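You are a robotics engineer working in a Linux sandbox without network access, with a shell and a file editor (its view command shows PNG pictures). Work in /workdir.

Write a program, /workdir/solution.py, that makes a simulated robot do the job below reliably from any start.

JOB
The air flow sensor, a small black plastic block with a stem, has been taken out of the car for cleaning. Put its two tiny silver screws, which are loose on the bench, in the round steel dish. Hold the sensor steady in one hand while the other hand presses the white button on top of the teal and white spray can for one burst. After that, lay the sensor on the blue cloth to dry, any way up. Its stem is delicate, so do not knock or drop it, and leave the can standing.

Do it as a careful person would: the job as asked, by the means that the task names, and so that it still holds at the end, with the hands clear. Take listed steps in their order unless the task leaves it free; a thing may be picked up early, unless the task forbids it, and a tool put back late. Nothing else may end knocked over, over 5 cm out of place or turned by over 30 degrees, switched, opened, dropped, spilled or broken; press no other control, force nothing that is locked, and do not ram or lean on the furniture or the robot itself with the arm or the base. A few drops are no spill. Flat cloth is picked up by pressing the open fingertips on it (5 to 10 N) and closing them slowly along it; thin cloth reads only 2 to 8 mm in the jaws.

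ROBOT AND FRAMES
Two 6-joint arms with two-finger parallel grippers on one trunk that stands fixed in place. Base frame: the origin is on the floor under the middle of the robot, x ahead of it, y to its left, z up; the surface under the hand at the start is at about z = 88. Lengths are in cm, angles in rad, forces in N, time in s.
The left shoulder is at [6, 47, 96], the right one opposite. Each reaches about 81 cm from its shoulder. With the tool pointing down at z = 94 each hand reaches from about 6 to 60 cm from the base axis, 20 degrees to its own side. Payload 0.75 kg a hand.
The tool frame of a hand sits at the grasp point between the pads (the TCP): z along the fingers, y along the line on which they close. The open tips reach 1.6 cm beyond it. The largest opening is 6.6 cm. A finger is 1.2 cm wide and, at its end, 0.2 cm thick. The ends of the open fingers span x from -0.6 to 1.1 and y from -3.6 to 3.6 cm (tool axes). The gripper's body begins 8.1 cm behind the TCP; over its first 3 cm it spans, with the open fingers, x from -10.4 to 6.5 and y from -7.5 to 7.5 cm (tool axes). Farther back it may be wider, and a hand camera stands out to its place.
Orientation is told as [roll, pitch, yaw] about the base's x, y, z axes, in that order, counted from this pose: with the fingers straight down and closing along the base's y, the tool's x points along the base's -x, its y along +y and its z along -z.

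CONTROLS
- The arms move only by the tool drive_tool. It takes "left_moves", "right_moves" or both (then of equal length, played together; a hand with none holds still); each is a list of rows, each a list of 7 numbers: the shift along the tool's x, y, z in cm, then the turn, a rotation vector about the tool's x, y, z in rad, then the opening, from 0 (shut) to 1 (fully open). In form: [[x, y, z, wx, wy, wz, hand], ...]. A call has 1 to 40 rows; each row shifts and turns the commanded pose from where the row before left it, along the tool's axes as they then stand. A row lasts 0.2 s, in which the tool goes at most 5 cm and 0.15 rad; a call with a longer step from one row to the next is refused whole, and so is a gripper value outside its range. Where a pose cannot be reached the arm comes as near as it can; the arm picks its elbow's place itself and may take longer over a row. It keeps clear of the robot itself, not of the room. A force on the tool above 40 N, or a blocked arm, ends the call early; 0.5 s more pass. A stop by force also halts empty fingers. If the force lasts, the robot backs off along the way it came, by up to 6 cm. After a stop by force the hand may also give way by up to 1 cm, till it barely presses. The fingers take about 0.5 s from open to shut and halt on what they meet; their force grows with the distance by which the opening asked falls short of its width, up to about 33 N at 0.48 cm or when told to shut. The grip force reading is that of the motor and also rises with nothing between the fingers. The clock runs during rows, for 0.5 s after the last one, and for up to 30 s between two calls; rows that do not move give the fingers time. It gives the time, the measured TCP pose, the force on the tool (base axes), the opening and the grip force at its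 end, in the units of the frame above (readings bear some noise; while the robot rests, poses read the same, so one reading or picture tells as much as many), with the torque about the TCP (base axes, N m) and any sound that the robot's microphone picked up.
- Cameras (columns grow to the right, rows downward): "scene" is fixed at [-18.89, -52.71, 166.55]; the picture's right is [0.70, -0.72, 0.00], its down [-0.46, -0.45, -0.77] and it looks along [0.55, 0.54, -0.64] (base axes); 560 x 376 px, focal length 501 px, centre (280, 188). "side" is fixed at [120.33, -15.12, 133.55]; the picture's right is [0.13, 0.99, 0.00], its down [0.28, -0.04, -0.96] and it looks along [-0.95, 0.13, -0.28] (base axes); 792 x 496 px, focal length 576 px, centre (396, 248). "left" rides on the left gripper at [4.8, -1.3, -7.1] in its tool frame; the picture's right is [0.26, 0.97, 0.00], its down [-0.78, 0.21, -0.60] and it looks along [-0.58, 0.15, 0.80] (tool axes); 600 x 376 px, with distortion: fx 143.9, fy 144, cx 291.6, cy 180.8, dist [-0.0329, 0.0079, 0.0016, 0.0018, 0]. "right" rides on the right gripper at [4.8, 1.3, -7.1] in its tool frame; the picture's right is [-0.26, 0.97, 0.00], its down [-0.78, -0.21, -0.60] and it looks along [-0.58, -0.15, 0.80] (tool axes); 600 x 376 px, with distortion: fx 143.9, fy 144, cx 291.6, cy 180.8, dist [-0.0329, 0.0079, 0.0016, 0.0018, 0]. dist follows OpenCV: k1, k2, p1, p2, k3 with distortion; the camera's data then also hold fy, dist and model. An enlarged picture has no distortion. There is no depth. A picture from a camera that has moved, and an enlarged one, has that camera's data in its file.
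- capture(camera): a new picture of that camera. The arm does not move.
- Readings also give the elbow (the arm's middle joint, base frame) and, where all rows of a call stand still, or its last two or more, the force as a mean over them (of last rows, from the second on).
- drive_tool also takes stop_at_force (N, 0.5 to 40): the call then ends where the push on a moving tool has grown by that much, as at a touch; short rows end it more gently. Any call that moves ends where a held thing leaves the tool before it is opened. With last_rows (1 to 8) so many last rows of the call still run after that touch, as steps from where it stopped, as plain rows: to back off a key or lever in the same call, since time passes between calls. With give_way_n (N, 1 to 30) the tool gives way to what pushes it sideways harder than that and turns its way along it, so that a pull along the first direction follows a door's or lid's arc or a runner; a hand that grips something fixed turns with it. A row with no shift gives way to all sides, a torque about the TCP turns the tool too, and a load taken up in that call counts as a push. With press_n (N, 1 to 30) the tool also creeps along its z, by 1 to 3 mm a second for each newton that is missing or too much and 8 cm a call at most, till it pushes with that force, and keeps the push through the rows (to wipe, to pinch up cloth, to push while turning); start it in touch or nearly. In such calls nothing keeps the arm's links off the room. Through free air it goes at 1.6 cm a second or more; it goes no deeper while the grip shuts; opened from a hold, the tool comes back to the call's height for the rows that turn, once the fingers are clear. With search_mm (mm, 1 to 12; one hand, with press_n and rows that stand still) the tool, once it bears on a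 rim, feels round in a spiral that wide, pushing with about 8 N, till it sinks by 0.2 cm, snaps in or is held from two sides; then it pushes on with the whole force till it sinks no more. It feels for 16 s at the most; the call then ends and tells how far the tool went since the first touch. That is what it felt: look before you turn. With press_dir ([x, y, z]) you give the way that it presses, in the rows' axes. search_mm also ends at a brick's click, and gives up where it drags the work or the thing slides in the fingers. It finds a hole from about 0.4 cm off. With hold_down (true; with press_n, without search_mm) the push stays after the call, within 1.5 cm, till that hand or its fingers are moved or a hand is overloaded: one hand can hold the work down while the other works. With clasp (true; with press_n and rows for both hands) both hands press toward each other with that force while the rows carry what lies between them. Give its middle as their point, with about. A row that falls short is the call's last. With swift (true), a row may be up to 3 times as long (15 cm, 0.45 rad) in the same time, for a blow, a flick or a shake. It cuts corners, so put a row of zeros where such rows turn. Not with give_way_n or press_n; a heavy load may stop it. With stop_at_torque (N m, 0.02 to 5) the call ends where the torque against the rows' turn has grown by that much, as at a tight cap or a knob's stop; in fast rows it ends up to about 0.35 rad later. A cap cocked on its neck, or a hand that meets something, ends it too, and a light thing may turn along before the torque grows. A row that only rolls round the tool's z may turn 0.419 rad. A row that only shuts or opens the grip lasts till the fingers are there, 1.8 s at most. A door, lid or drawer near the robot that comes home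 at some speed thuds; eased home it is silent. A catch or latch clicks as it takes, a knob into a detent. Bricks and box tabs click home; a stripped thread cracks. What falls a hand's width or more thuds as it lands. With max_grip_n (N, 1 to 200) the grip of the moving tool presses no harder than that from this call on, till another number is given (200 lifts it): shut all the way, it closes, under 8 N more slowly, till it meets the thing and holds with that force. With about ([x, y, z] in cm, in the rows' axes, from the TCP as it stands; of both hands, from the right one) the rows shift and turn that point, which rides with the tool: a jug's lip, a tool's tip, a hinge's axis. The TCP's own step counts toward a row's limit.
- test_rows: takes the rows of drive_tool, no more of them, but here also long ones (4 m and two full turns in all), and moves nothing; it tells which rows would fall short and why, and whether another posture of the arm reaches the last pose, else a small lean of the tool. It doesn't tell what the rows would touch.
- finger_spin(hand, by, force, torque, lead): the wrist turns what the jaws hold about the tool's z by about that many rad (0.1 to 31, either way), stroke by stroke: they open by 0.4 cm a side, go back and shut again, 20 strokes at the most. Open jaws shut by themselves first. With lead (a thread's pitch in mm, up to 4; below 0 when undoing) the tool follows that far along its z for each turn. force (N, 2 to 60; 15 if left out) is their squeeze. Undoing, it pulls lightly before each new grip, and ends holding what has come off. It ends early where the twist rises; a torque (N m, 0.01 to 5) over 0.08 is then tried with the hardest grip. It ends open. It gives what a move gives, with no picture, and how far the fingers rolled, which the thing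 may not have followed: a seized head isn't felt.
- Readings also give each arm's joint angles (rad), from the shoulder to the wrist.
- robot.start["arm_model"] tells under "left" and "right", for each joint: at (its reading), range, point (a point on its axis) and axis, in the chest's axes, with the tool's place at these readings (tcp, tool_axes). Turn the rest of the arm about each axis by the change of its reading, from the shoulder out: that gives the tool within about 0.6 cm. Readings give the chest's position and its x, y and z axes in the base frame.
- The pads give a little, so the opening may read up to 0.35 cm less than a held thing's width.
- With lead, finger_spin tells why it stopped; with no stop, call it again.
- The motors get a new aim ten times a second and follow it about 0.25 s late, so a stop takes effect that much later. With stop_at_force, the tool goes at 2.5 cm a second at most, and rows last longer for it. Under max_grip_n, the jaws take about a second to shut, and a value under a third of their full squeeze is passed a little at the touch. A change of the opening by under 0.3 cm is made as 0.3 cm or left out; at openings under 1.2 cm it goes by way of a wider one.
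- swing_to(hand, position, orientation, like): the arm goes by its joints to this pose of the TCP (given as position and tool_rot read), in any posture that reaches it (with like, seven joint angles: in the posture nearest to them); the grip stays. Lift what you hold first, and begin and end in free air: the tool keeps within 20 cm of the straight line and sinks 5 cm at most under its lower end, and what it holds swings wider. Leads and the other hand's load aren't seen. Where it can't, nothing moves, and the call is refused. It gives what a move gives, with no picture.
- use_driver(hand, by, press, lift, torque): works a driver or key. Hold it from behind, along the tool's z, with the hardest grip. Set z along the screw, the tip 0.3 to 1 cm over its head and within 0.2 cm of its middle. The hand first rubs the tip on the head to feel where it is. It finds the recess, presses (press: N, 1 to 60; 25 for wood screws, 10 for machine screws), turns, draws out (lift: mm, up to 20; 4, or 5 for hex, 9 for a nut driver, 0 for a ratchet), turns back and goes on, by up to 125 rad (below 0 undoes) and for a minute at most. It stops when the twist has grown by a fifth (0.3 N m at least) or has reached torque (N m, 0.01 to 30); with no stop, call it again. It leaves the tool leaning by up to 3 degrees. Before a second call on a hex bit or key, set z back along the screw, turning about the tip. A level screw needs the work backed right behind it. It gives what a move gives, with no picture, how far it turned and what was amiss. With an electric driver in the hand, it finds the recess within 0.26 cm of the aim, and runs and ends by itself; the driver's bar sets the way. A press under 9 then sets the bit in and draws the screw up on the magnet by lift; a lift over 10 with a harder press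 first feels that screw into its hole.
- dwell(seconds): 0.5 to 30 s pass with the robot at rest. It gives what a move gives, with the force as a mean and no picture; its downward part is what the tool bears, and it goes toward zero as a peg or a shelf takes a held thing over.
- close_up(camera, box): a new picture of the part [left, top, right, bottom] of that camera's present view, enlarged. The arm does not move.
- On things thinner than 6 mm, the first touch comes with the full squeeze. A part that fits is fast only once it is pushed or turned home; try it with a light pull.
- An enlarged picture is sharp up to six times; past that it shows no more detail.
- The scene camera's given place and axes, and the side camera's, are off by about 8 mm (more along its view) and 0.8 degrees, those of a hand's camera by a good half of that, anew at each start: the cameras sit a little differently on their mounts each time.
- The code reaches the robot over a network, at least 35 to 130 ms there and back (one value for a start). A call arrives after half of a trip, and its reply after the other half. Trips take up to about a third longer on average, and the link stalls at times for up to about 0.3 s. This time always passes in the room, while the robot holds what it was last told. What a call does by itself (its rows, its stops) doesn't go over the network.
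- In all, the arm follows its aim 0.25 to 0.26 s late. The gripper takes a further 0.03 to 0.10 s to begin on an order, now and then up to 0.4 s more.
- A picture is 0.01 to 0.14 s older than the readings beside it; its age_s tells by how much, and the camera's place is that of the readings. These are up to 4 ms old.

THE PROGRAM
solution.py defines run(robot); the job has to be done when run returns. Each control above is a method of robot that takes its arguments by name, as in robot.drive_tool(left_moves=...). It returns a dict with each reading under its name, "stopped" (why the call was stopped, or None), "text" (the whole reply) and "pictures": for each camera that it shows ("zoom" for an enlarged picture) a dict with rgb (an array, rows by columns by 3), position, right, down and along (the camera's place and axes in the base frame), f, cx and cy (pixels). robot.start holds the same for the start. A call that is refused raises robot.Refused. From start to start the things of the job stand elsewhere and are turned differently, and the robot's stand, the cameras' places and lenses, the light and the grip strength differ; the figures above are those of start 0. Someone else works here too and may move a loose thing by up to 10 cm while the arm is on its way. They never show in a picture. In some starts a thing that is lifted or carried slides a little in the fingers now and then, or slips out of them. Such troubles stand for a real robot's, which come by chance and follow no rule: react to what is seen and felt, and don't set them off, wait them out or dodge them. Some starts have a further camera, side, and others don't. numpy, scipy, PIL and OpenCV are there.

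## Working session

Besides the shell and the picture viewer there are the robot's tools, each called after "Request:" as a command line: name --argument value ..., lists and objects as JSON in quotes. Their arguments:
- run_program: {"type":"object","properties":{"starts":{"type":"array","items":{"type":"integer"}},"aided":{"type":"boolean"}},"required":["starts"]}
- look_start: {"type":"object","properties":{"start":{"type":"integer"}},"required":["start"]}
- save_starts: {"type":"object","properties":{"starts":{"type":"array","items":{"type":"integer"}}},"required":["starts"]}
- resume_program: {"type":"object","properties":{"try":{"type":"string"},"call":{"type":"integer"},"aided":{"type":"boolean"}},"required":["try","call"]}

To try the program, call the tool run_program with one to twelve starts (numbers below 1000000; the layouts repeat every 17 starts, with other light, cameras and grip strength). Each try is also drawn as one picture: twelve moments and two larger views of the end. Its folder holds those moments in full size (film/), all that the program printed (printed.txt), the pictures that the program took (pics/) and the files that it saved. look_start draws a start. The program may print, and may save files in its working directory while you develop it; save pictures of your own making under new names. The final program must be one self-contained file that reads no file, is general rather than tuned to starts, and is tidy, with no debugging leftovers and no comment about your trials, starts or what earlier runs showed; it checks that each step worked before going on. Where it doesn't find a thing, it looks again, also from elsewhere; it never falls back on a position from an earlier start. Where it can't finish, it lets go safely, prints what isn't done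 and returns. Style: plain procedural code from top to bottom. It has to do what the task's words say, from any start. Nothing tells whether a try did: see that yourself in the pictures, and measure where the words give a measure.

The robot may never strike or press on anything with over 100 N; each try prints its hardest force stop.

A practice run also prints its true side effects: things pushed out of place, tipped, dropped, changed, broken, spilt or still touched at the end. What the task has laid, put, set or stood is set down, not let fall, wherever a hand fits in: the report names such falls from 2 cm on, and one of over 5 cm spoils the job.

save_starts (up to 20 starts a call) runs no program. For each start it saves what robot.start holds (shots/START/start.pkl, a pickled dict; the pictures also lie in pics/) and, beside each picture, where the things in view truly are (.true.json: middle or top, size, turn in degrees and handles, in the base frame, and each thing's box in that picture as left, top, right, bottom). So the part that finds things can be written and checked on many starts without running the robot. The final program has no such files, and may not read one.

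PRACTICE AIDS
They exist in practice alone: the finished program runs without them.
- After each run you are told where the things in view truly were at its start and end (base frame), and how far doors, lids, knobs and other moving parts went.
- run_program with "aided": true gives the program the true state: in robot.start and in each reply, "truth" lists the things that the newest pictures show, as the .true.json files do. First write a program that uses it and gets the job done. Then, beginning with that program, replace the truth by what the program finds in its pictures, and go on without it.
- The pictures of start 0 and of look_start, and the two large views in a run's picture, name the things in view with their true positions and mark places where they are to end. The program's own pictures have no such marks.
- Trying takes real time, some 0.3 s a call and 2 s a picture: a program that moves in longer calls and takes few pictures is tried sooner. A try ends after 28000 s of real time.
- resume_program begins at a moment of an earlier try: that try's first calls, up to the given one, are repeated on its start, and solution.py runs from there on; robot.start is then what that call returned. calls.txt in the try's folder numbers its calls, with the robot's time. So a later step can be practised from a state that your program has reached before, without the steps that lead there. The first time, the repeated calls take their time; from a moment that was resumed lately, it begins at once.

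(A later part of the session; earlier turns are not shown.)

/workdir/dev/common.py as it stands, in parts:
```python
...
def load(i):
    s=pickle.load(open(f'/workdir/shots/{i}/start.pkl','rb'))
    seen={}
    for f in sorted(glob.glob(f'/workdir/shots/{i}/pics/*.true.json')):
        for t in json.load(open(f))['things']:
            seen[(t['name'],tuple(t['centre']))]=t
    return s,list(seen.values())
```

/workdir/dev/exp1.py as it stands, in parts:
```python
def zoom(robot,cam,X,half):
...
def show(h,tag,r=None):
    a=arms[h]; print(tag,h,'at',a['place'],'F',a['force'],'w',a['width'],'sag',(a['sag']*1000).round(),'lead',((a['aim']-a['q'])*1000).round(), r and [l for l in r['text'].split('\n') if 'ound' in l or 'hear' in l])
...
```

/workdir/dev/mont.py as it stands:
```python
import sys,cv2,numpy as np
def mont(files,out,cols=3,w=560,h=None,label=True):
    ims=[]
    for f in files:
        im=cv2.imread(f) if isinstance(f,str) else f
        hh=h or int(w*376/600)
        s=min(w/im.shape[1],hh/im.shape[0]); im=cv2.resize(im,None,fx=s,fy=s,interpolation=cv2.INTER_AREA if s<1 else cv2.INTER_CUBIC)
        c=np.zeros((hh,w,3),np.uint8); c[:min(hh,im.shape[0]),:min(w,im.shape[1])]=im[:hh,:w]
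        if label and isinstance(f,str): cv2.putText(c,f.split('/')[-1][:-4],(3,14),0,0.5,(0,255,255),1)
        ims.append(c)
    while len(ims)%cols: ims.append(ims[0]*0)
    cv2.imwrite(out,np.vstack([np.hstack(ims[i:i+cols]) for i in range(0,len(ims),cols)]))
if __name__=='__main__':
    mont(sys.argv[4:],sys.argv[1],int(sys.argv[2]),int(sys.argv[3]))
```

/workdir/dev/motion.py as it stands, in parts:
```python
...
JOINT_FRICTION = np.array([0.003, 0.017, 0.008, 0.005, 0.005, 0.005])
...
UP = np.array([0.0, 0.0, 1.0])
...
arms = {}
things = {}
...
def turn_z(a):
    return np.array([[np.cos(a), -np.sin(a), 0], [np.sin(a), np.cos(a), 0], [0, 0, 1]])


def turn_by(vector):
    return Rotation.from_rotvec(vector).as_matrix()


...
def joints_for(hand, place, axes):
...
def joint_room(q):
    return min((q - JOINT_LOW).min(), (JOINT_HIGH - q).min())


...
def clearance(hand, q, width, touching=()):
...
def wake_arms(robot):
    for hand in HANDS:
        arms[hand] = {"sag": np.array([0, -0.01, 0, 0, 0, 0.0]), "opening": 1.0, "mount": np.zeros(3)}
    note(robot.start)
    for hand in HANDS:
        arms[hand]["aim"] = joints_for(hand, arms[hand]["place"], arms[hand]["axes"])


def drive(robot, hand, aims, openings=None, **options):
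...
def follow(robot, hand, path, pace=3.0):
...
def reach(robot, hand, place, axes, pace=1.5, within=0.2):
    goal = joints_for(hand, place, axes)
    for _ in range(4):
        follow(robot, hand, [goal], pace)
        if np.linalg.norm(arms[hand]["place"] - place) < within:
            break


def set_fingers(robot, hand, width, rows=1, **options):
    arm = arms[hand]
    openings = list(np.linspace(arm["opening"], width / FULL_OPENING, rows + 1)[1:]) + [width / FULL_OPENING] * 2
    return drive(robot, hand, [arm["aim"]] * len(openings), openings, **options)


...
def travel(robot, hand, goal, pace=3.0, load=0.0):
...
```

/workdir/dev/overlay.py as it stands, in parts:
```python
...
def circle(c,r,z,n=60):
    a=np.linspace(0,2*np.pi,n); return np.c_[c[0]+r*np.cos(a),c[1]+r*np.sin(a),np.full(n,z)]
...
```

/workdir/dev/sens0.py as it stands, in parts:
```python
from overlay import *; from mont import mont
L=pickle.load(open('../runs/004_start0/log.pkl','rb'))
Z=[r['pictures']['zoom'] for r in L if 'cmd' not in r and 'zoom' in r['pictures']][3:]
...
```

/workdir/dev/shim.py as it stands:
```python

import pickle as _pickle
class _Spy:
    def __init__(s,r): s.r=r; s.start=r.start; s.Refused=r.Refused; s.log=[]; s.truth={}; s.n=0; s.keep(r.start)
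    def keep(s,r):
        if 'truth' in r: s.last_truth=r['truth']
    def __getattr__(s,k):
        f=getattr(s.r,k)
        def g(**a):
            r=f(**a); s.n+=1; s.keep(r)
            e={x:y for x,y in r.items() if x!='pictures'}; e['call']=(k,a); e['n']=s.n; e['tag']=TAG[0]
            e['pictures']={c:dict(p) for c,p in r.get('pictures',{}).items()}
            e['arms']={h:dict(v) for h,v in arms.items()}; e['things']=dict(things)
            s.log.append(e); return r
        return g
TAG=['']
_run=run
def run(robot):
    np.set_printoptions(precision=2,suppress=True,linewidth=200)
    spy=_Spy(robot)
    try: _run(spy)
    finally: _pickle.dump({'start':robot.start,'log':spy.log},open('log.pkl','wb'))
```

Request:
run_program --starts '[0]' --aided true

```text
start 0: the program ran to its end; ended at 95 s after 64 calls; force stops 0; side effects: none; picture: runs/005_start0/film.png
truly, at the start (base frame, cm): cross-head screw middle [26.1, -5.8, 88.9], turned -79.0 degrees; steel parts dish middle [52.2, 12.6, 90.1], turned 128.0 degrees; cross-head screw middle [37.7, 1.0, 88.9], turned -1.0 degrees; air flow sensor middle [31.7, -29.6, 91.0], turned -43.0 degrees; spray button middle [37.0, -13.0, 107.3], slid to -0.0 (shut 0.0, open 0.3); shop cloth middle [53.0, -16.0, 88.1], its own corners [[42.1, -7.2, 88.1], [44.3, -26.9, 88.1], [64.0, -24.9, 88.3], [61.9, -5.0, 88.1]], 100% lying open; cross-head screwdriver middle [42.9, -56.8, 89.3], turned -82.0 degrees; torch middle [50.7, -58.0, 90.2], turned -78.0 degrees; sensor cleaner can middle [37.0, -13.0, 97.1], turned -90.0 degrees; data key middle [58.1, 30.0, 90.7], slid to -0.0 (shut 0.0, open 0.2); read key middle [61.1, 31.7, 90.7], slid to -0.0 (shut 0.0, open 0.2); pliers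 middle [62.5, -50.0, 88.8], turned 80.0 degrees; erase key middle [61.1, 28.3, 90.7], slid to -0.0 (shut 0.0, open 0.2); fault code reader middle [62.3, 30.0, 89.1], turned -90.0 degrees
truly, at the end (base frame, cm): steel parts dish middle [52.2, 12.6, 90.1], turned 128.0 degrees; cross-head screw middle [52.4, 12.3, 89.7], turned 56.0 degrees; air flow sensor middle [31.7, -29.6, 91.0], turned -43.0 degrees; spray button middle [37.0, -13.0, 107.3], slid to -0.0 (shut 0.0, open 0.3); shop cloth middle [53.0, -16.0, 88.1], its own corners [[42.1, -7.2, 88.1], [44.3, -26.9, 88.1], [64.0, -24.9, 88.3], [61.9, -5.0, 88.1]], 100% lying open; cross-head screwdriver middle [42.9, -56.8, 89.3], turned -82.0 degrees; torch middle [50.7, -58.0, 90.2], turned -78.0 degrees; sensor cleaner can middle [37.0, -13.0, 97.1], turned -90.0 degrees; data key middle [58.1, 30.0, 90.7], slid to -0.0 (shut 0.0, open 0.2); pliers middle [62.5, -50.0, 88.8], turned 80.0 degrees; read key middle [61.1, 31.7, 90.7], slid to -0.0 (shut 0.0, open 0.2); erase key middle [61.1, 28.3, 90.7], slid to -0.0 (shut 0.0, open 0.2)
truly, parts that move: spray button slides from 0 (shut) to 3 (open) mm: -0 at the start, -0 to 2.1 on the way, -0 at the end; data key slides from 0 (shut) to 2 (open) mm: -0 at the start, -0 to -0 on the way, -0 at the end; read key slides from 0 (shut) to 2 (open) mm: -0 at the start, -0 to -0 on the way, -0 at the end; erase key slides from 0 (shut) to 2 (open) mm: -0 at the start, -0 to -0 on the way, -0 at the end
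ve left at [ 36.58 -12.17 110.62] F [-0.6  2.  -3.1] w 0.0 sag [ -1. -25.   1.   9.  -9.   1.] lead [ -1. -25.  -7.  14.  -4.  -4.] None
press 0.5 left at [ 36.67 -12.22 109.64] F [ 14.3 -26.1   7.9] w 0.0 sag [ -1. -25.   1.   9.  -9.   1.] lead [ -0. -44.   7.   6. -11.   3.] []
press 0 left at [ 36.7  -12.27 109.42] F [ 14.4 -26.4   8.6] w 0.0 sag [ -1. -25.   1.   9.  -9.   1.] lead [ -0. -44.  12.   6. -13.   3.] []
press -0.5 left at [ 36.75 -12.23 109.41] F [ 13.9 -25.4   9.7] w 0.0 sag [ -1. -25.   1.   9.  -9.   1.] lead [ -0. -40.  16.  11. -12.   3.] []
press -1 left at [ 36.73 -12.18 109.4 ] F [ 12.7 -23.2  11.4] w 0.0 sag [ -1. -25.   1.   9.  -9.   1.] lead [ -0. -34.  18.  11. -10.   3.] []
press -1.5 left at [ 36.67 -12.1  109.37] F [ 11.6 -21.3  12.3] w 0.0 sag [ -1. -25.   1.   9.  -9.   1.] lead [ -0. -25.  15.  11.  -7.   3.] []
press -2 left at [ 36.64 -12.07 109.32] F [ 10.9 -19.5  12.2] w 0.0 sag [ -1. -25.   1.   9.  -9.   1.] lead [ -1. -20.  15.  11.  -4.   3.] []
time_s: 83.2
left_position: [36.64, -12.07, 109.32]
left_tool_rot: [0.021, -0.946, -1.113]
left_wrist_force: [10.9, -19.5, 12.2]
left_ft_torque: [0.26, 0.21, -0.01]
left_gripper_width: 0.0
left_grasp_force: 25.9
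left_joint angles: [1.094, 0.536, 0.0, 0.958, -0.007, 0.702, -0.007]
left_elbow: [15.38, 28.82, 118.8]
right_position: [30.04, -47.08, 115.77]
right_tool_rot: [0.0, 0.009, 0.0]
right_wrist_force: [0.0, 0.0, -0.6]
right_ft_torque: [0.0, 0.01, 0.0]
right_gripper_width: 6.59
right_grasp_force: 0.0
right_joint angles: [-0.003, -0.335, 0.0, 1.587, 0.0, 1.901, -0.003]
right_elbow: [1.69, -47.02, 126.3]
left joints allow a turn about the tool's z of: [2.967, -2.967]
chest position: [-0.01, 0.01, 95.99]
chest axes: [[1.0, 0.0, 0.0001], [0.0, 1.0, 0.0], [-0.0001, 0.0, 1.0]]
press -2.5 left at [ 36.62 -12.   109.3 ] F [  8.4 -15.7  12. ] w 0.0 sag [ -1. -25.   1.   9.  -9.   1.] lead [ -1. -14.  15.  11.  -3.   3.] []
press -3 left at [ 36.6  -12.01 109.24] F [  9.4 -17.8  15.2] w 0.0 sag [ -1. -25.   1.   9.  -9.   1.] lead [-1. -9. 16. 11. -3.  3.] []
press -3.5 left at [ 36.62 -12.05 109.19] F [  9.6 -17.1  15.3] w 0.0 sag [ -1. -25.   1.   9.  -9.   1.] lead [-1. -5. 21. 11. -1.  3.] []
press -4 left at [ 36.64 -12.04 109.14] F [  8.9 -16.7  17.5] w 0.0 sag [ -1. -25.   1.   9.  -9.   1.] lead [-1. -2. 26. 11. -2.  3.] ['heard: click']
off left at [ 36.49 -12.24 113.73] F [-13.5  25.4 -13.7] w 0.0 sag [ -1. -23.   3.   2.  -7.   4.] lead [-1. -6. -5.  7. -2.  9.] None
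```

```bash
cd /workdir; head -24 runs/005_start0/printed.txt | cut -c1-200; python3 dev/mont.py dev/m.png 4 450 $(ls runs/005_start0/pics/*zoom.png)
```

```text
best left [26.01 -5.47 90.44] [-75.    20.     3.95   0.6 ]
hover left at [25.28 -2.55 98.12] F [-6.6 16.2 -3.8] w 3.0 sag [ -0. -22.  -6.  10.   6.  -3.] lead [  1.  -7. -11.  13.   1.  -3.] None
near left at [25.86 -4.42 93.75] F [-1.9  6.2 -2.5] w 3.0 sag [ -1. -24.  -3.  13.  -6.  -5.] lead [ -1. -24.  -3.  13. -11.   0.] None
down left at [26.1  -5.37 90.31] F [ 0.9 -1.   3.4] w 3.0 sag [  2. -20.  -0.  12.  -8.  -5.] lead [ 5. -3.  8.  7. -8.  0.] None
shut left at [26.01 -5.29 90.09] F [ 0.1 -1.8  6. ] w 0.53 sag [  2. -20.  -0.  12.  -8.  -5.] lead [ 3. -5.  5. 11. -8. -4.] None
up left at [25.79 -5.56 96.06] F [ 1.7 -5.2 -5.4] w 0.53 sag [ -3. -24.  -4.  12.  -4.  -7.] lead [ -3. -41. -12.  17.   1.  -7.] None
best left [51.9  12.77 92.09] [-30.    20.     2.71   0.5 ]
over left at [52.05 12.87 98.47] F [-1.3 -0.7  4.3] w 0.53 sag [  1. -19.   0.   8.  -4.   2.] lead [-2. -2.  8.  3. -9.  7.] None
in left at [51.93 12.77 92.2 ] F [ 2.3 -1.   7. ] w 0.53 sag [  1. -20.   6.   6. -12.   3.] lead [  4.  -3.  14.   1. -17.   8.] None
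best left [37.53  1.3  90.44] [-60.    20.     4.33   0.62]
hover left at [35.81  4.05 98.93] F [ 1.3 -3.6  0.6] w 2.98 sag [  0. -19.  -9.   3.   1.   6.] lead [  3. -36.  -3.   8.  -4.   1.] None
near left at [36.92  2.19 93.86] F [-0.6  0.  -0.6] w 2.98 sag [  1. -19.   1.   3.  -1.   4.] lead [  1. -19.   9.   8.  -6.  -1.] None
down left at [37.61  1.39 90.51] F [-8.6 13.3  0.5] w 2.98 sag [  1. -17.   1.  10.  -2.  -2.] lead [ 4. -0. -7.  5. -7.  3.] None
shut left at [37.64  1.26 90.46] F [-7.4 10.3  0.2] w 0.61 sag [  1. -17.   1.  10.  -2.  -2.] lead [ 2. -3. -4.  8. -5.  1.] None
up left at [37.48  1.37 95.89] F [ 1.6  0.  -7.6] w 0.61 sag [  1. -26.   1.   5.  -8.  -0.] lead [ -2. -43.  -7.  10.  -3.  -0.] None
best left [51.9  12.77 92.09] [-30.    20.     2.71   0.5 ]
over left at [51.99 12.8  98.7 ] F [-17.9  14.   -4.5] w 0.61 sag [  2. -18.   6.   8. -10.  -1.] lead [-1. -1. -2.  3. -5.  4.] None
in left at [51.86 12.83 91.97] F [ 1.7 -1.5  5.6] w 0.61 sag [  2. -18.   2.   8.  -8.   2.] lead [  2.  -1.  10.   3. -13.   7.] None
press tilt 52.0 [ 1.09  0.57  0.88 -0.    0.78  0.  ]
above left at [ 36.58 -12.17 110.62] F [-0.6  2.  -3.1] w 0.0 sag [ -1. -25.   1.   9.  -9.   1.] lead [ -1. -25.  -7.  14.  -4.  -4.] None
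press 0.5 left at [ 36.67 -12.22 109.64] F [ 14.3 -26.1   7.9] w 0.0 sag [ -1. -25.   1.   9.  -9.   1.] lead [ -0. -44.   7.   6. -11.   3.] []
press 0 left at [ 36.7  -12.27 109.42] F [ 14.4 -26.4   8.6] w 0.0 sag [ -1. -25.   1.   9.  -9.   1.] lead [ -0. -44.  12.   6. -13.   3.] []
press -0.5 left at [ 36.75 -12.23 109.41] F [ 13.9 -25.4   9.7] w 0.0 sag [ -1. -25.   1.   9.  -9.   1.] lead [ -0. -40.  16.  11. -12.   3.] []
press -1 left at [ 36.73 -12.18 109.4 ] F [ 12.7 -23.2  11.4] w 0.0 sag [ -1. -25.   1.   9.  -9.   1.] lead [ -0. -34.  18.  11. -10.   3.] []
```

View /workdir/dev/m.png

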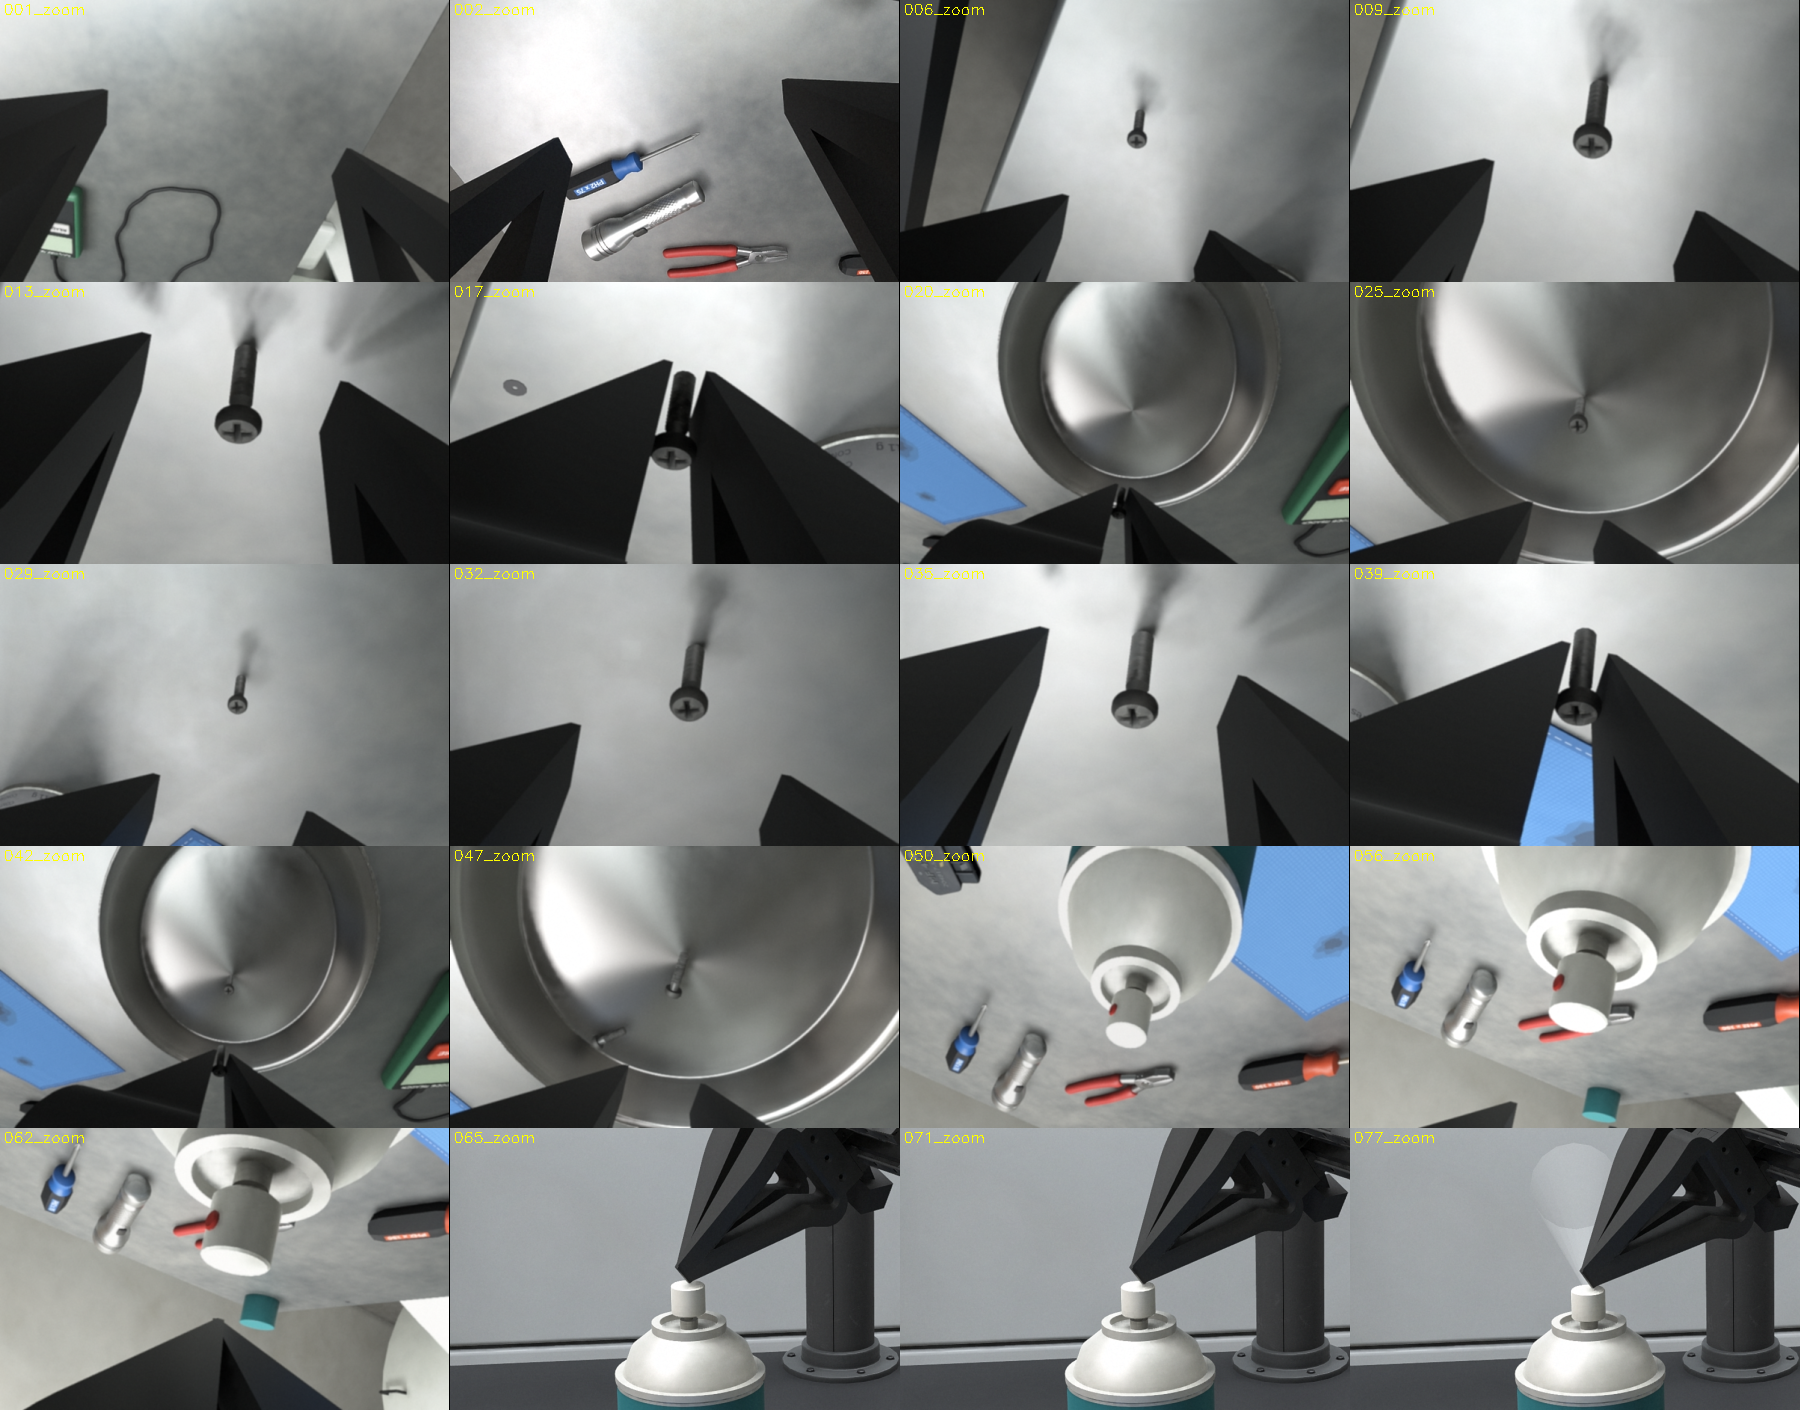

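```bash
cd /workdir/dev; cat > vision.py <<'E'

def ring(radius, z, x=0.0, y=0.0, count=28):
    a = np.linspace(0, 2 * np.pi, count, endpoint=False)
    return np.c_[x + radius * np.cos(a), y + radius * np.sin(a), np.full(count, z)]


def prism(corners, low, high):
    return np.array([[x, y, z] for z in (low, high) for x, y in corners])


def as_view(picture, hand=None):
    axes = Rotation.from_matrix(np.array([picture["right"], picture["down"], picture["along"]]).T).as_matrix()
    view = {"rgb": np.asarray(picture["rgb"]), "place": np.array(picture["position"], float), "axes": axes,
            "f": picture["f"], "centre": np.array([picture["cx"], picture["cy"]]) - 0.5}
    view["size"] = np.array(view["rgb"].shape[1::-1])
    view["free"] = np.ones(view["rgb"].shape[:2], np.uint8)
    return view


def pixels(view, points):
    d = (points - view["place"]) @ view["axes"]
    return view["centre"] + view["f"] * d[..., :2] / np.maximum(d[..., 2:], 0.3)


def on_level(view, pixel, z):
    pixel = np.asarray(pixel, float)
    ray = np.concatenate([(pixel - view["centre"]) / view["f"], np.ones(pixel.shape[:-1] + (1,))], -1) @ view["axes"].T
    return view["place"] + ray * (z - view["place"][2]) / np.minimum(ray[..., 2:], -1e-3)


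def pixels_per_cm(view, point):
    return view["f"] / max((point - view["place"]) @ view["axes"][:, 2], 0.3)


def sample(image, uv):
    return ndimage.map_coordinates(image, [uv[..., 1], uv[..., 0]], order=1, output=float)


def outline(view, shape, place, axes, spacing=2.5):
    hulls = []
    for part in shape["solids"] + shape.get("lines", []):
        points = part @ axes.T + place
        uv = pixels(view, points)
        order = cv2.convexHull(uv.astype(np.float32), returnPoints=False)[:, 0]
        edge = np.roll(uv[order], -1, 0) - uv[order]
        length = np.linalg.norm(edge, axis=1) + 1e-9
        hulls.append((points[order], uv[order], np.c_[edge[:, 1], -edge[:, 0]] / length[:, None], length))
    found, normals = [], []
    for i, (points, uv, normal, length) in enumerate(hulls):
        way = np.r_[0, np.cumsum(length)]
        at = np.arange(spacing / 2, way[-1], max(spacing, way[-1] / 300))
        k = np.searchsorted(way, at) - 1
        p = points[k] + ((at - way[k]) / length[k])[:, None] * (np.roll(points, -1, 0)[k] - points[k])
        keep = np.ones(len(p), bool)
        if i < len(shape["solids"]):
            for j, (_, uv2, normal2, _) in enumerate(hulls[:len(shape["solids"])]):
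                if j != i:
                    keep &= (pixels(view, p) @ normal2.T - (uv2 * normal2).sum(1)).max(1) > (0.3 if j < i else -0.3)
        found.append(p[keep])
        normals.append(normal[k][keep])
    return np.vstack(found), np.vstack(normals)


def slopes(view, blur=1.2):
    grey = np.log(view["rgb"].astype(np.float32).mean(2) + 25)
    grey = cv2.GaussianBlur(grey, (0, 0), blur)
    gx, gy = (cv2.Sobel(grey, cv2.CV_32F, 1 - k, k) * view["free"] / 8 for k in (0, 1))
    return gx, gy
E
cat > sensfit.py <<'E'
exec(open('motion.py').read()); exec(open('vision.py').read())
import pickle,json
from scipy.optimize import least_squares
from mont import mont
L=pickle.load(open('../runs/004_start0/log.pkl','rb'))
V=[as_view(r['pictures']['zoom']) for r in L if 'cmd' not in r and 'zoom' in r['pictures']][3:]
for n in ('004','009'):
    p=json.load(open(f'../runs/002_start0/pics/{n}_zoom.json')); p['rgb']=cv2.imread(f'../runs/002_start0/pics/{n}_zoom.png')[:,:,::-1]; V.append(as_view(p))
c=np.array([0.05,-0.15])
def rot(P,s,sh): 
    a=-0.06; return ((np.array(P)+sh)*s)@np.array([[np.cos(a),np.sin(a)],[-np.sin(a),np.cos(a)]])
block=rot([[-1.57,1.2],[-1.45,1.33],[1.15,1.38],[1.45,1.15],[1.8,-0.5],[1.5,-0.98],[0.95,-1.3],[-0.95,-1.38],[-1.18,-1.2]],1.02,0)
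conn=np.array([-1.08,1.28,2.5,4.85,5.8])
e=np.array([-2.0,1.3,1.72,-1.52,0.53,4.6,5.15]); 
P0=np.r_[block.ravel(),conn,e,[0.0,0.0,0.78,4.6],[-1.3,1.5,-1.3,-0.3,0.25,-1.4,1.7,-0.7]]
def build(P):
    b=P[:18].reshape(9,2); x0,x1,y1,z0,z1=P[18:23]; ax,ay,bx,by,r,e0,e1=P[23:30]; sx,sy,sr,zb=P[30:34]; R=P[34:42].reshape(4,2)
    return {'solids':[prism(b,zb,6.1),prism([[x0,1],[x1,1],[x1,y1],[x0,y1]],z0,z1),
      prism(np.vstack([ring(r,0,ax,ay,16)[:,:2],R[:2]]),e0,e1),prism(np.vstack([ring(r,0,bx,by,16)[:,:2],R[2:]]),e0,e1),
      np.vstack([ring(sr,0.05,sx,sy),ring(sr,4.7,sx,sy)])]}
def pose(x): return np.array([31.7,-29.6,88])+x[:3], turn_by(x[3:])@turn_z(np.radians(-43))
def piv(x):
    p,R=pose(x); return p+UP*5.5-R@(UP*5.5),R
G=[slopes(v) for v in V]
def edges(v,g,sh,x,rng):
    X,n=outline(v,sh,*piv(x),5); uv=pixels(v,X); t=np.arange(-rng,rng+.1,0.5)
    S=uv[:,None]+t[:,None]*n[:,None]; d=sample(g[0],S)*n[:,:1]+sample(g[1],S)*n[:,1:]
    k=d.argmax(1); ok=d.max(1)>0.012
    return X[ok],n[ok],(uv+t[k,None]*n)[ok]
xs=np.zeros((len(V),6)); P=P0.copy()
for i,v in enumerate(V):
    m=(cv2.GaussianBlur(v['rgb'].mean(2),(0,0),2)<(100 if i<7 else 95)).astype(np.uint8)
    if i>=7:
        tgt={7:(352,215),8:(402,195)}[i]; X=np.array([31.7,-29.6,93.5 if i==8 else 93.2]); d=(np.array(tgt)-pixels(v,X))/pixels_per_cm(v,X); xs[i,:3]=v['axes'][:,:2]@d
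    for rng in (25,25,20,15,10,8,5):
        X,n,E=edges(v,G[i],build(P),xs[i],rng); p,R=piv(xs[i]); O=(X-p)@R
        def res(x):
            p,R=piv(x); return np.r_[((pixels(v,O@R.T+p)-E)*n).sum(1),x[:3]*(2 if i<7 else .5),x[3:]*150]
        xs[i]=least_squares(res,xs[i],loss='soft_l1').x
from scipy.spatial import cKDTree
for it in range(6):
    C=[]
    for i,v in enumerate(V):
        sh=build(P); X,n,E=edges(v,G[i],sh,xs[i],[10,8,6,4,4,3][it]); p,R=piv(xs[i]); O=(X-p)@R
        A=np.vstack(sh['solids']); off=np.cumsum([0]+[len(s) for s in sh['solids']])
        I=np.array([(a,b) for k in range(5) for a in range(off[k],off[k+1]) for b in range(a+1,off[k+1])])
        D=A[I[:,1]]-A[I[:,0]]; t=np.clip(np.einsum('pij,ij->pi',O[:,None]-A[I[:,0]],D)/(D*D).sum(1),0,1)
        k=np.linalg.norm(A[I[:,0]]+t[...,None]*D-O[:,None],axis=2).argmin(1)
        C.append((I[k],t[np.arange(len(k)),k][:,None],n,E))
    def res(z):
        Pn=z[:len(P)]; xn=z[len(P):].reshape(-1,6); A=np.vstack(build(Pn)['solids']); out=[(Pn-P0)*5,[300*(np.ptp(A[:,0])-5.0)],[300*(np.ptp(A[:,1])-4.75)],Pn[30:32]*0]
        for v,x,(I,t,n,E),i in zip(V,xn,C,range(9)):
            p,R=piv(x); O=A[I[:,0]]*(1-t)+A[I[:,1]]*t
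            out+=[((pixels(v,O@R.T+p)-E)*n).sum(1),x[:3]*(2 if i<7 else .5),x[3:]*100]
        return np.concatenate(out)
    r=least_squares(res,np.r_[P,xs.ravel()],loss='soft_l1',max_nfev=12); P=r.x[:len(P)]; xs=r.x[len(P):].reshape(-1,6)
np.set_printoptions(precision=2,suppress=True,linewidth=200)
print(P[:18].reshape(9,2).tolist().__repr__()[:0],P[:18],P[18:23],P[23:30],P[30:34],P[34:],np.median(np.abs(r.fun)),sep='\n'); print(np.c_[xs[:,:3],np.degrees(xs[:,3:])]); A=np.vstack(build(P)['solids']); print(A.min(0),A.max(0))
ims=[]
for v,x in zip(V,xs):
    im=v['rgb'][:,:,::-1].copy()
    for u in pixels(v,outline(v,build(P),*piv(x),5)[0]): cv2.circle(im,tuple((u*16).astype(int)),14,(0,0,255),-1,cv2.LINE_AA,4)
    ims.append(im)
mont(ims,'m.png',3,560)
E
time python3 sensfit.py
```

```text
[-1.62  1.3  -1.48  1.48  1.37  1.42  1.59  1.19  1.93 -0.5   1.48 -1.07  0.82 -1.37 -1.   -1.36 -1.27 -1.17]
[-1.07  1.39  2.61  5.08  5.75]
[-2.1   1.24  1.81 -1.66  0.55  4.68  5.23]
[-0.09 -0.06  0.83  4.71]
[-1.47  1.61 -1.36 -0.42  0.19 -1.53  1.79 -0.66]
0.43340294059706397
[[  0.25  -0.02  -0.48  -0.1   -2.38   3.14]
 [ -0.02   0.07  -0.46  -0.54  -1.57   3.19]
 [  0.     0.44  -0.24  -1.72  -4.36   2.69]
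 [ -0.1    0.33  -0.48  -0.63  -0.51   3.39]
 [ -0.13   0.23  -0.72  -0.77   0.28   3.25]
 [  0.41   0.03  -0.54   0.29  -2.38   3.17]
 [ -0.06  -0.06  -0.6   -0.54  -2.46   2.83]
 [ -0.85  -2.68   1.03   0.51  -2.35   0.  ]
 [ -6.94  -0.93  -4.33   1.14  -4.19 -10.17]]
[-2.64 -2.21  0.05] [2.36 2.61 6.1 ]
real	0m6.916s
user	0m10.320s
sys	0m0.352s
```

View /workdir/dev/m.png

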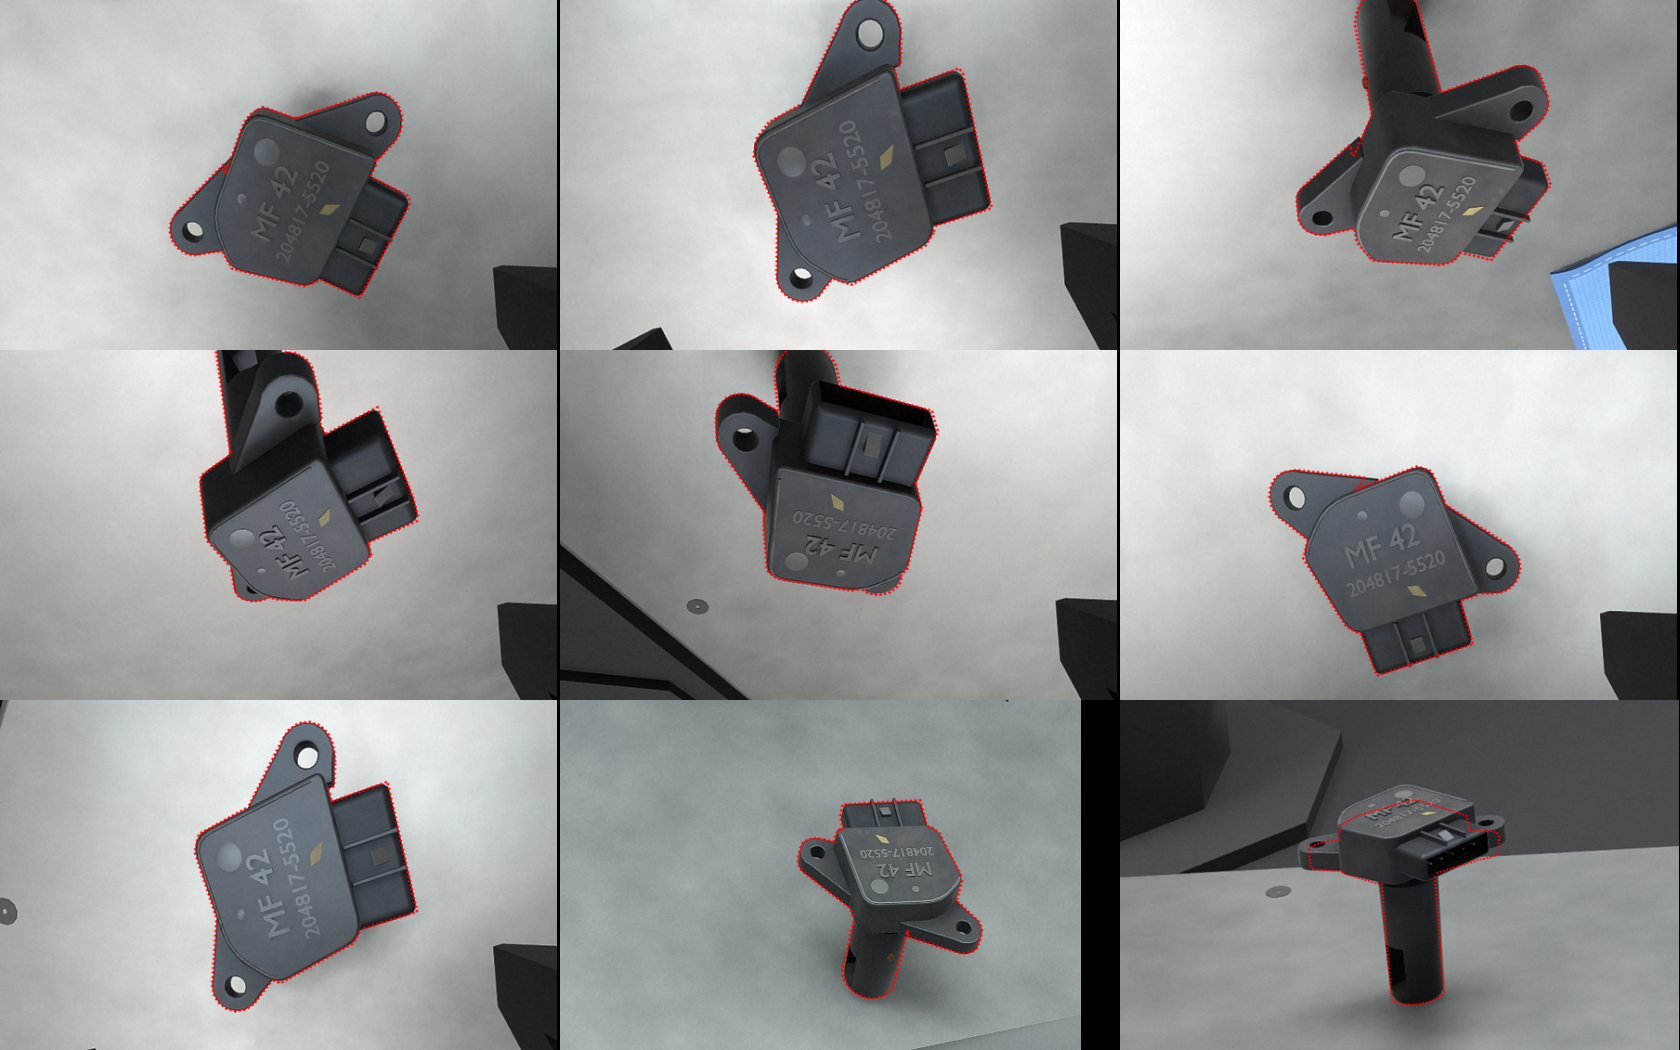

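```bash
cd /workdir/dev; cat > shapes.py <<'E'

EARS = [np.vstack([ring(0.55, 0, -2.01, 1.3, 14)[:, :2], [[-1.38, 1.67], [-1.27, -0.36]]]),
        np.vstack([ring(0.55, 0, 1.9, -1.6, 14)[:, :2], [[0.28, -1.47], [1.88, -0.6]]])]
SENSOR = {"solids": [
    prism([(-1.53, 1.36), (-1.39, 1.54), (1.46, 1.48), (1.68, 1.25), (2.02, -0.44), (1.57, -1.01), (0.91, -1.31),
           (-0.91, -1.3), (-1.18, -1.11)], 4.7, 6.1),
    prism([(-0.98, 1), (1.48, 1), (1.48, 2.67), (-0.98, 2.67)], 5.05, 5.78),
    prism(EARS[0], 4.68, 5.23), prism(EARS[1], 4.68, 5.23),
    np.vstack([ring(0.83, 0.05), ring(0.83, 4.8)])]}
E
cat > rest.py <<'E'
exec(open('motion.py').read()); exec(open('vision.py').read()); exec(open('shapes.py').read())
from scipy.spatial import ConvexHull
np.set_printoptions(precision=2,suppress=True)
A=np.vstack(SENSOR['solids']); H=ConvexHull(A); com=np.array([0.1,0.2,4.5])
for s,e in zip(H.simplices,H.equations):
    h=-(e[:3]@com+e[3]); p=com+h*e[:3]; w=np.linalg.lstsq(np.vstack([A[s].T,np.ones(3)]),np.r_[p,1],rcond=None)[0]
    if w.min()>-0.02: print(e[:3],round(h,2),w,A[s].tolist().__len__(),A[s].round(1).tolist())
E
python3 rest.py
cat > exp2.py <<'E'

exec_=None
def run(robot):
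    wake_arms(robot); T=robot.start['truth']
    get=lambda n:[t for t in T if t['name']==n][0]
    things['can']=np.array(get('sensor cleaner can')['centre']); things['dish']=np.array(get('steel parts dish')['centre'])
    t=get('air flow sensor'); Rs=turn_z(np.radians(t['yaw'])); S=np.array(t['centre'])*[1,1,0]+[0,0,88]-Rs@[-0.05,0.26,0]; things['sensor']=S
    C=np.array(get('shop cloth')['centre']); h='right'; home=arms[h]['q']
    A=np.vstack(SENSOR['solids']); out=[]
    for d,down in ((1,[0.93,0.27,-0.25]),(-1,[-0.95,-0.2,-0.27])):
        down=np.array(down)/np.linalg.norm(down)
        for a in np.radians([25,32,40,48]):
            for flip in (1,-1):
                z=np.array([d*np.sin(a),0,-np.cos(a)]); y=np.array([0,flip,0.]); Rg=np.c_[np.cross(y,z),y,z]; Pg=np.array([-0.3,0.68,5.55])-0.9*z
                R=Rs@Rg; P=S+Rs@Pg; q=joints_for(h,P,R); q2=joints_for(h,P-8*R[:,2],R)
                room=min(joint_room(q),joint_room(q2))
                if room<0: continue
                c=min(clearance(h,q,6.6,('sensor',)),clearance(h,q2,6.6))
                if c<1: continue
                lay=Rotation.align_vectors([-UP],[down])[0].as_matrix(); keep=things.pop('sensor')
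                for yaw in np.radians(np.arange(0,360,20)):
                    Rl=turn_z(yaw)@lay; O=C*[1,1,0]-(Rl@[0,0,4])*[1,1,0]+UP*(88.25-(A@Rl.T)[:,2].min())
                    R2=Rl@Rg; P2=O+Rl@Pg; q3=joints_for(h,P2,R2); q4=joints_for(h,P2+7*UP,R2); room2=min(joint_room(q3),joint_room(q4))
                    if room2<0: continue
                    c2=min(clearance(h,q3,5,('bench',)),clearance(h,q4,5))
                    out.append((min(c,3)+min(c2,3)+3*min(room,.3)+3*min(room2,.3)+0.5*d-abs(a-0.65),d,np.degrees(a),flip,c,c2,room,room2,P,R,P2,R2,Pg,Rg))
                things['sensor']=keep
    o=max(out,key=lambda o:o[0]); print(np.array(o[:8])); P,R,P2,R2,Pg,Rg=o[8:]
    travel(robot,h,joints_for(h,P-8*R[:,2],R)); TAG[0]='sensor8'; zoom(robot,h,S+4*UP,6)
    reach(robot,h,P-3.5*R[:,2],R); TAG[0]='sensor3'; zoom(robot,h,S+4*UP,4.5)
    reach(robot,h,P,R,0.7); zoom(robot,h,S+4*UP,4.5); show(h,'at')
    r=set_fingers(robot,h,0,8,max_grip_n=20); show(h,'shut',r); print(r[h+'_grasp_force']); del things['sensor']
    follow(robot,h,[joints_for(h,P+6*UP,R)],1.5); TAG[0]='heldsensor'; zoom(robot,h,arms[h]['place']+2*R[:,2],4.5); show(h,'up')
    travel(robot,h,joints_for(h,P2+7*UP,R2),2.0,3); zoom(robot,h,arms[h]['place']+2*R2[:,2],4.5)
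    reach(robot,h,P2+1.2*UP,R2,1.0); zoom(robot,'side',P2,6)
    for dz in (0.9,0.6,0.3,0,-0.3,-0.6):
        q=joints_for(h,P2+dz*UP,R2); way=np.sign(joints_for(h,P2-UP,R2)-joints_for(h,P2+UP,R2))
        r=drive(robot,h,[q+arms[h]['sag']+way*JOINT_FRICTION]); print(dz,arms[h]['place']-P2,arms[h]['force'],[l for l in r['text'].split('\n') if 'heard' in l])
    zoom(robot,'side',P2,6); print([t for t in robot.last_truth if t['name']=='air flow sensor'])
    r=set_fingers(robot,h,5.4,8); show(h,'open',r)
    zoom(robot,'side',P2,6)
    follow(robot,h,[joints_for(h,arms[h]['place']-7*R2[:,2]+UP,R2)],1.0); TAG[0]='laid'; zoom(robot,h,P2,6); zoom(robot,'side',P2,6)
    print([t for t in robot.last_truth if t['name']=='air flow sensor'])
    travel(robot,h,home)
E
sed -n '1,/^def run/p' exp1.py | head -n -1 > exphead.py
cat motion.py vision.py shapes.py exphead.py exp2.py shim.py > ../solution.py
```

```text
[ 0.94  0.24 -0.24] 1.75 [0.16 0.41 0.43] 3 [[0.8, 0.2, 0.0], [2.4, -1.4, 4.7], [1.5, 2.7, 5.0]]
[-0.    0.94 -0.35] 2.13 [0.26 0.41 0.34] 3 [[0.0, 0.8, 0.0], [-1.0, 2.7, 5.0], [1.5, 2.7, 5.0]]
[-0.29 -0.94 -0.15] 1.69 [0.74 0.17 0.1 ] 3 [[-0.9, -1.3, 4.7], [1.8, -2.1, 4.7], [-0.2, -0.8, 0.0]]
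[-0.   -0.73  0.69] 2.19 [0.11 0.39 0.5 ] 3 [[1.8, -2.1, 5.2], [0.9, -1.3, 6.1], [-0.9, -1.3, 6.1]]
[-0.46  0.81 -0.37] 2.29 [0.27 0.63 0.1 ] 3 [[-0.4, 0.7, 0.0], [-1.0, 2.7, 5.0], [-2.4, 1.7, 4.7]]
[-0.84 -0.52 -0.16] 1.72 [0.16 0.1  0.74] 3 [[-2.5, 1.1, 4.7], [-0.7, -0.4, 0.0], [-1.2, -1.1, 4.7]]
[-0.57 -0.81 -0.16] 1.75 [0.1 0.8 0.1] 3 [[-0.5, -0.6, 0.0], [-0.9, -1.3, 4.7], [-1.2, -1.1, 4.7]]
[0. 0. 1.] 1.6 [0.46 0.45 0.09] 3 [[1.7, 1.2, 6.1], [-1.2, -1.1, 6.1], [-1.5, 1.4, 6.1]]
[-0. -0. -1.] 4.45 [0.4  0.37 0.23] 3 [[0.4, -0.7, 0.0], [0.0, 0.8, 0.0], [-0.2, 0.8, 0.0]]
```

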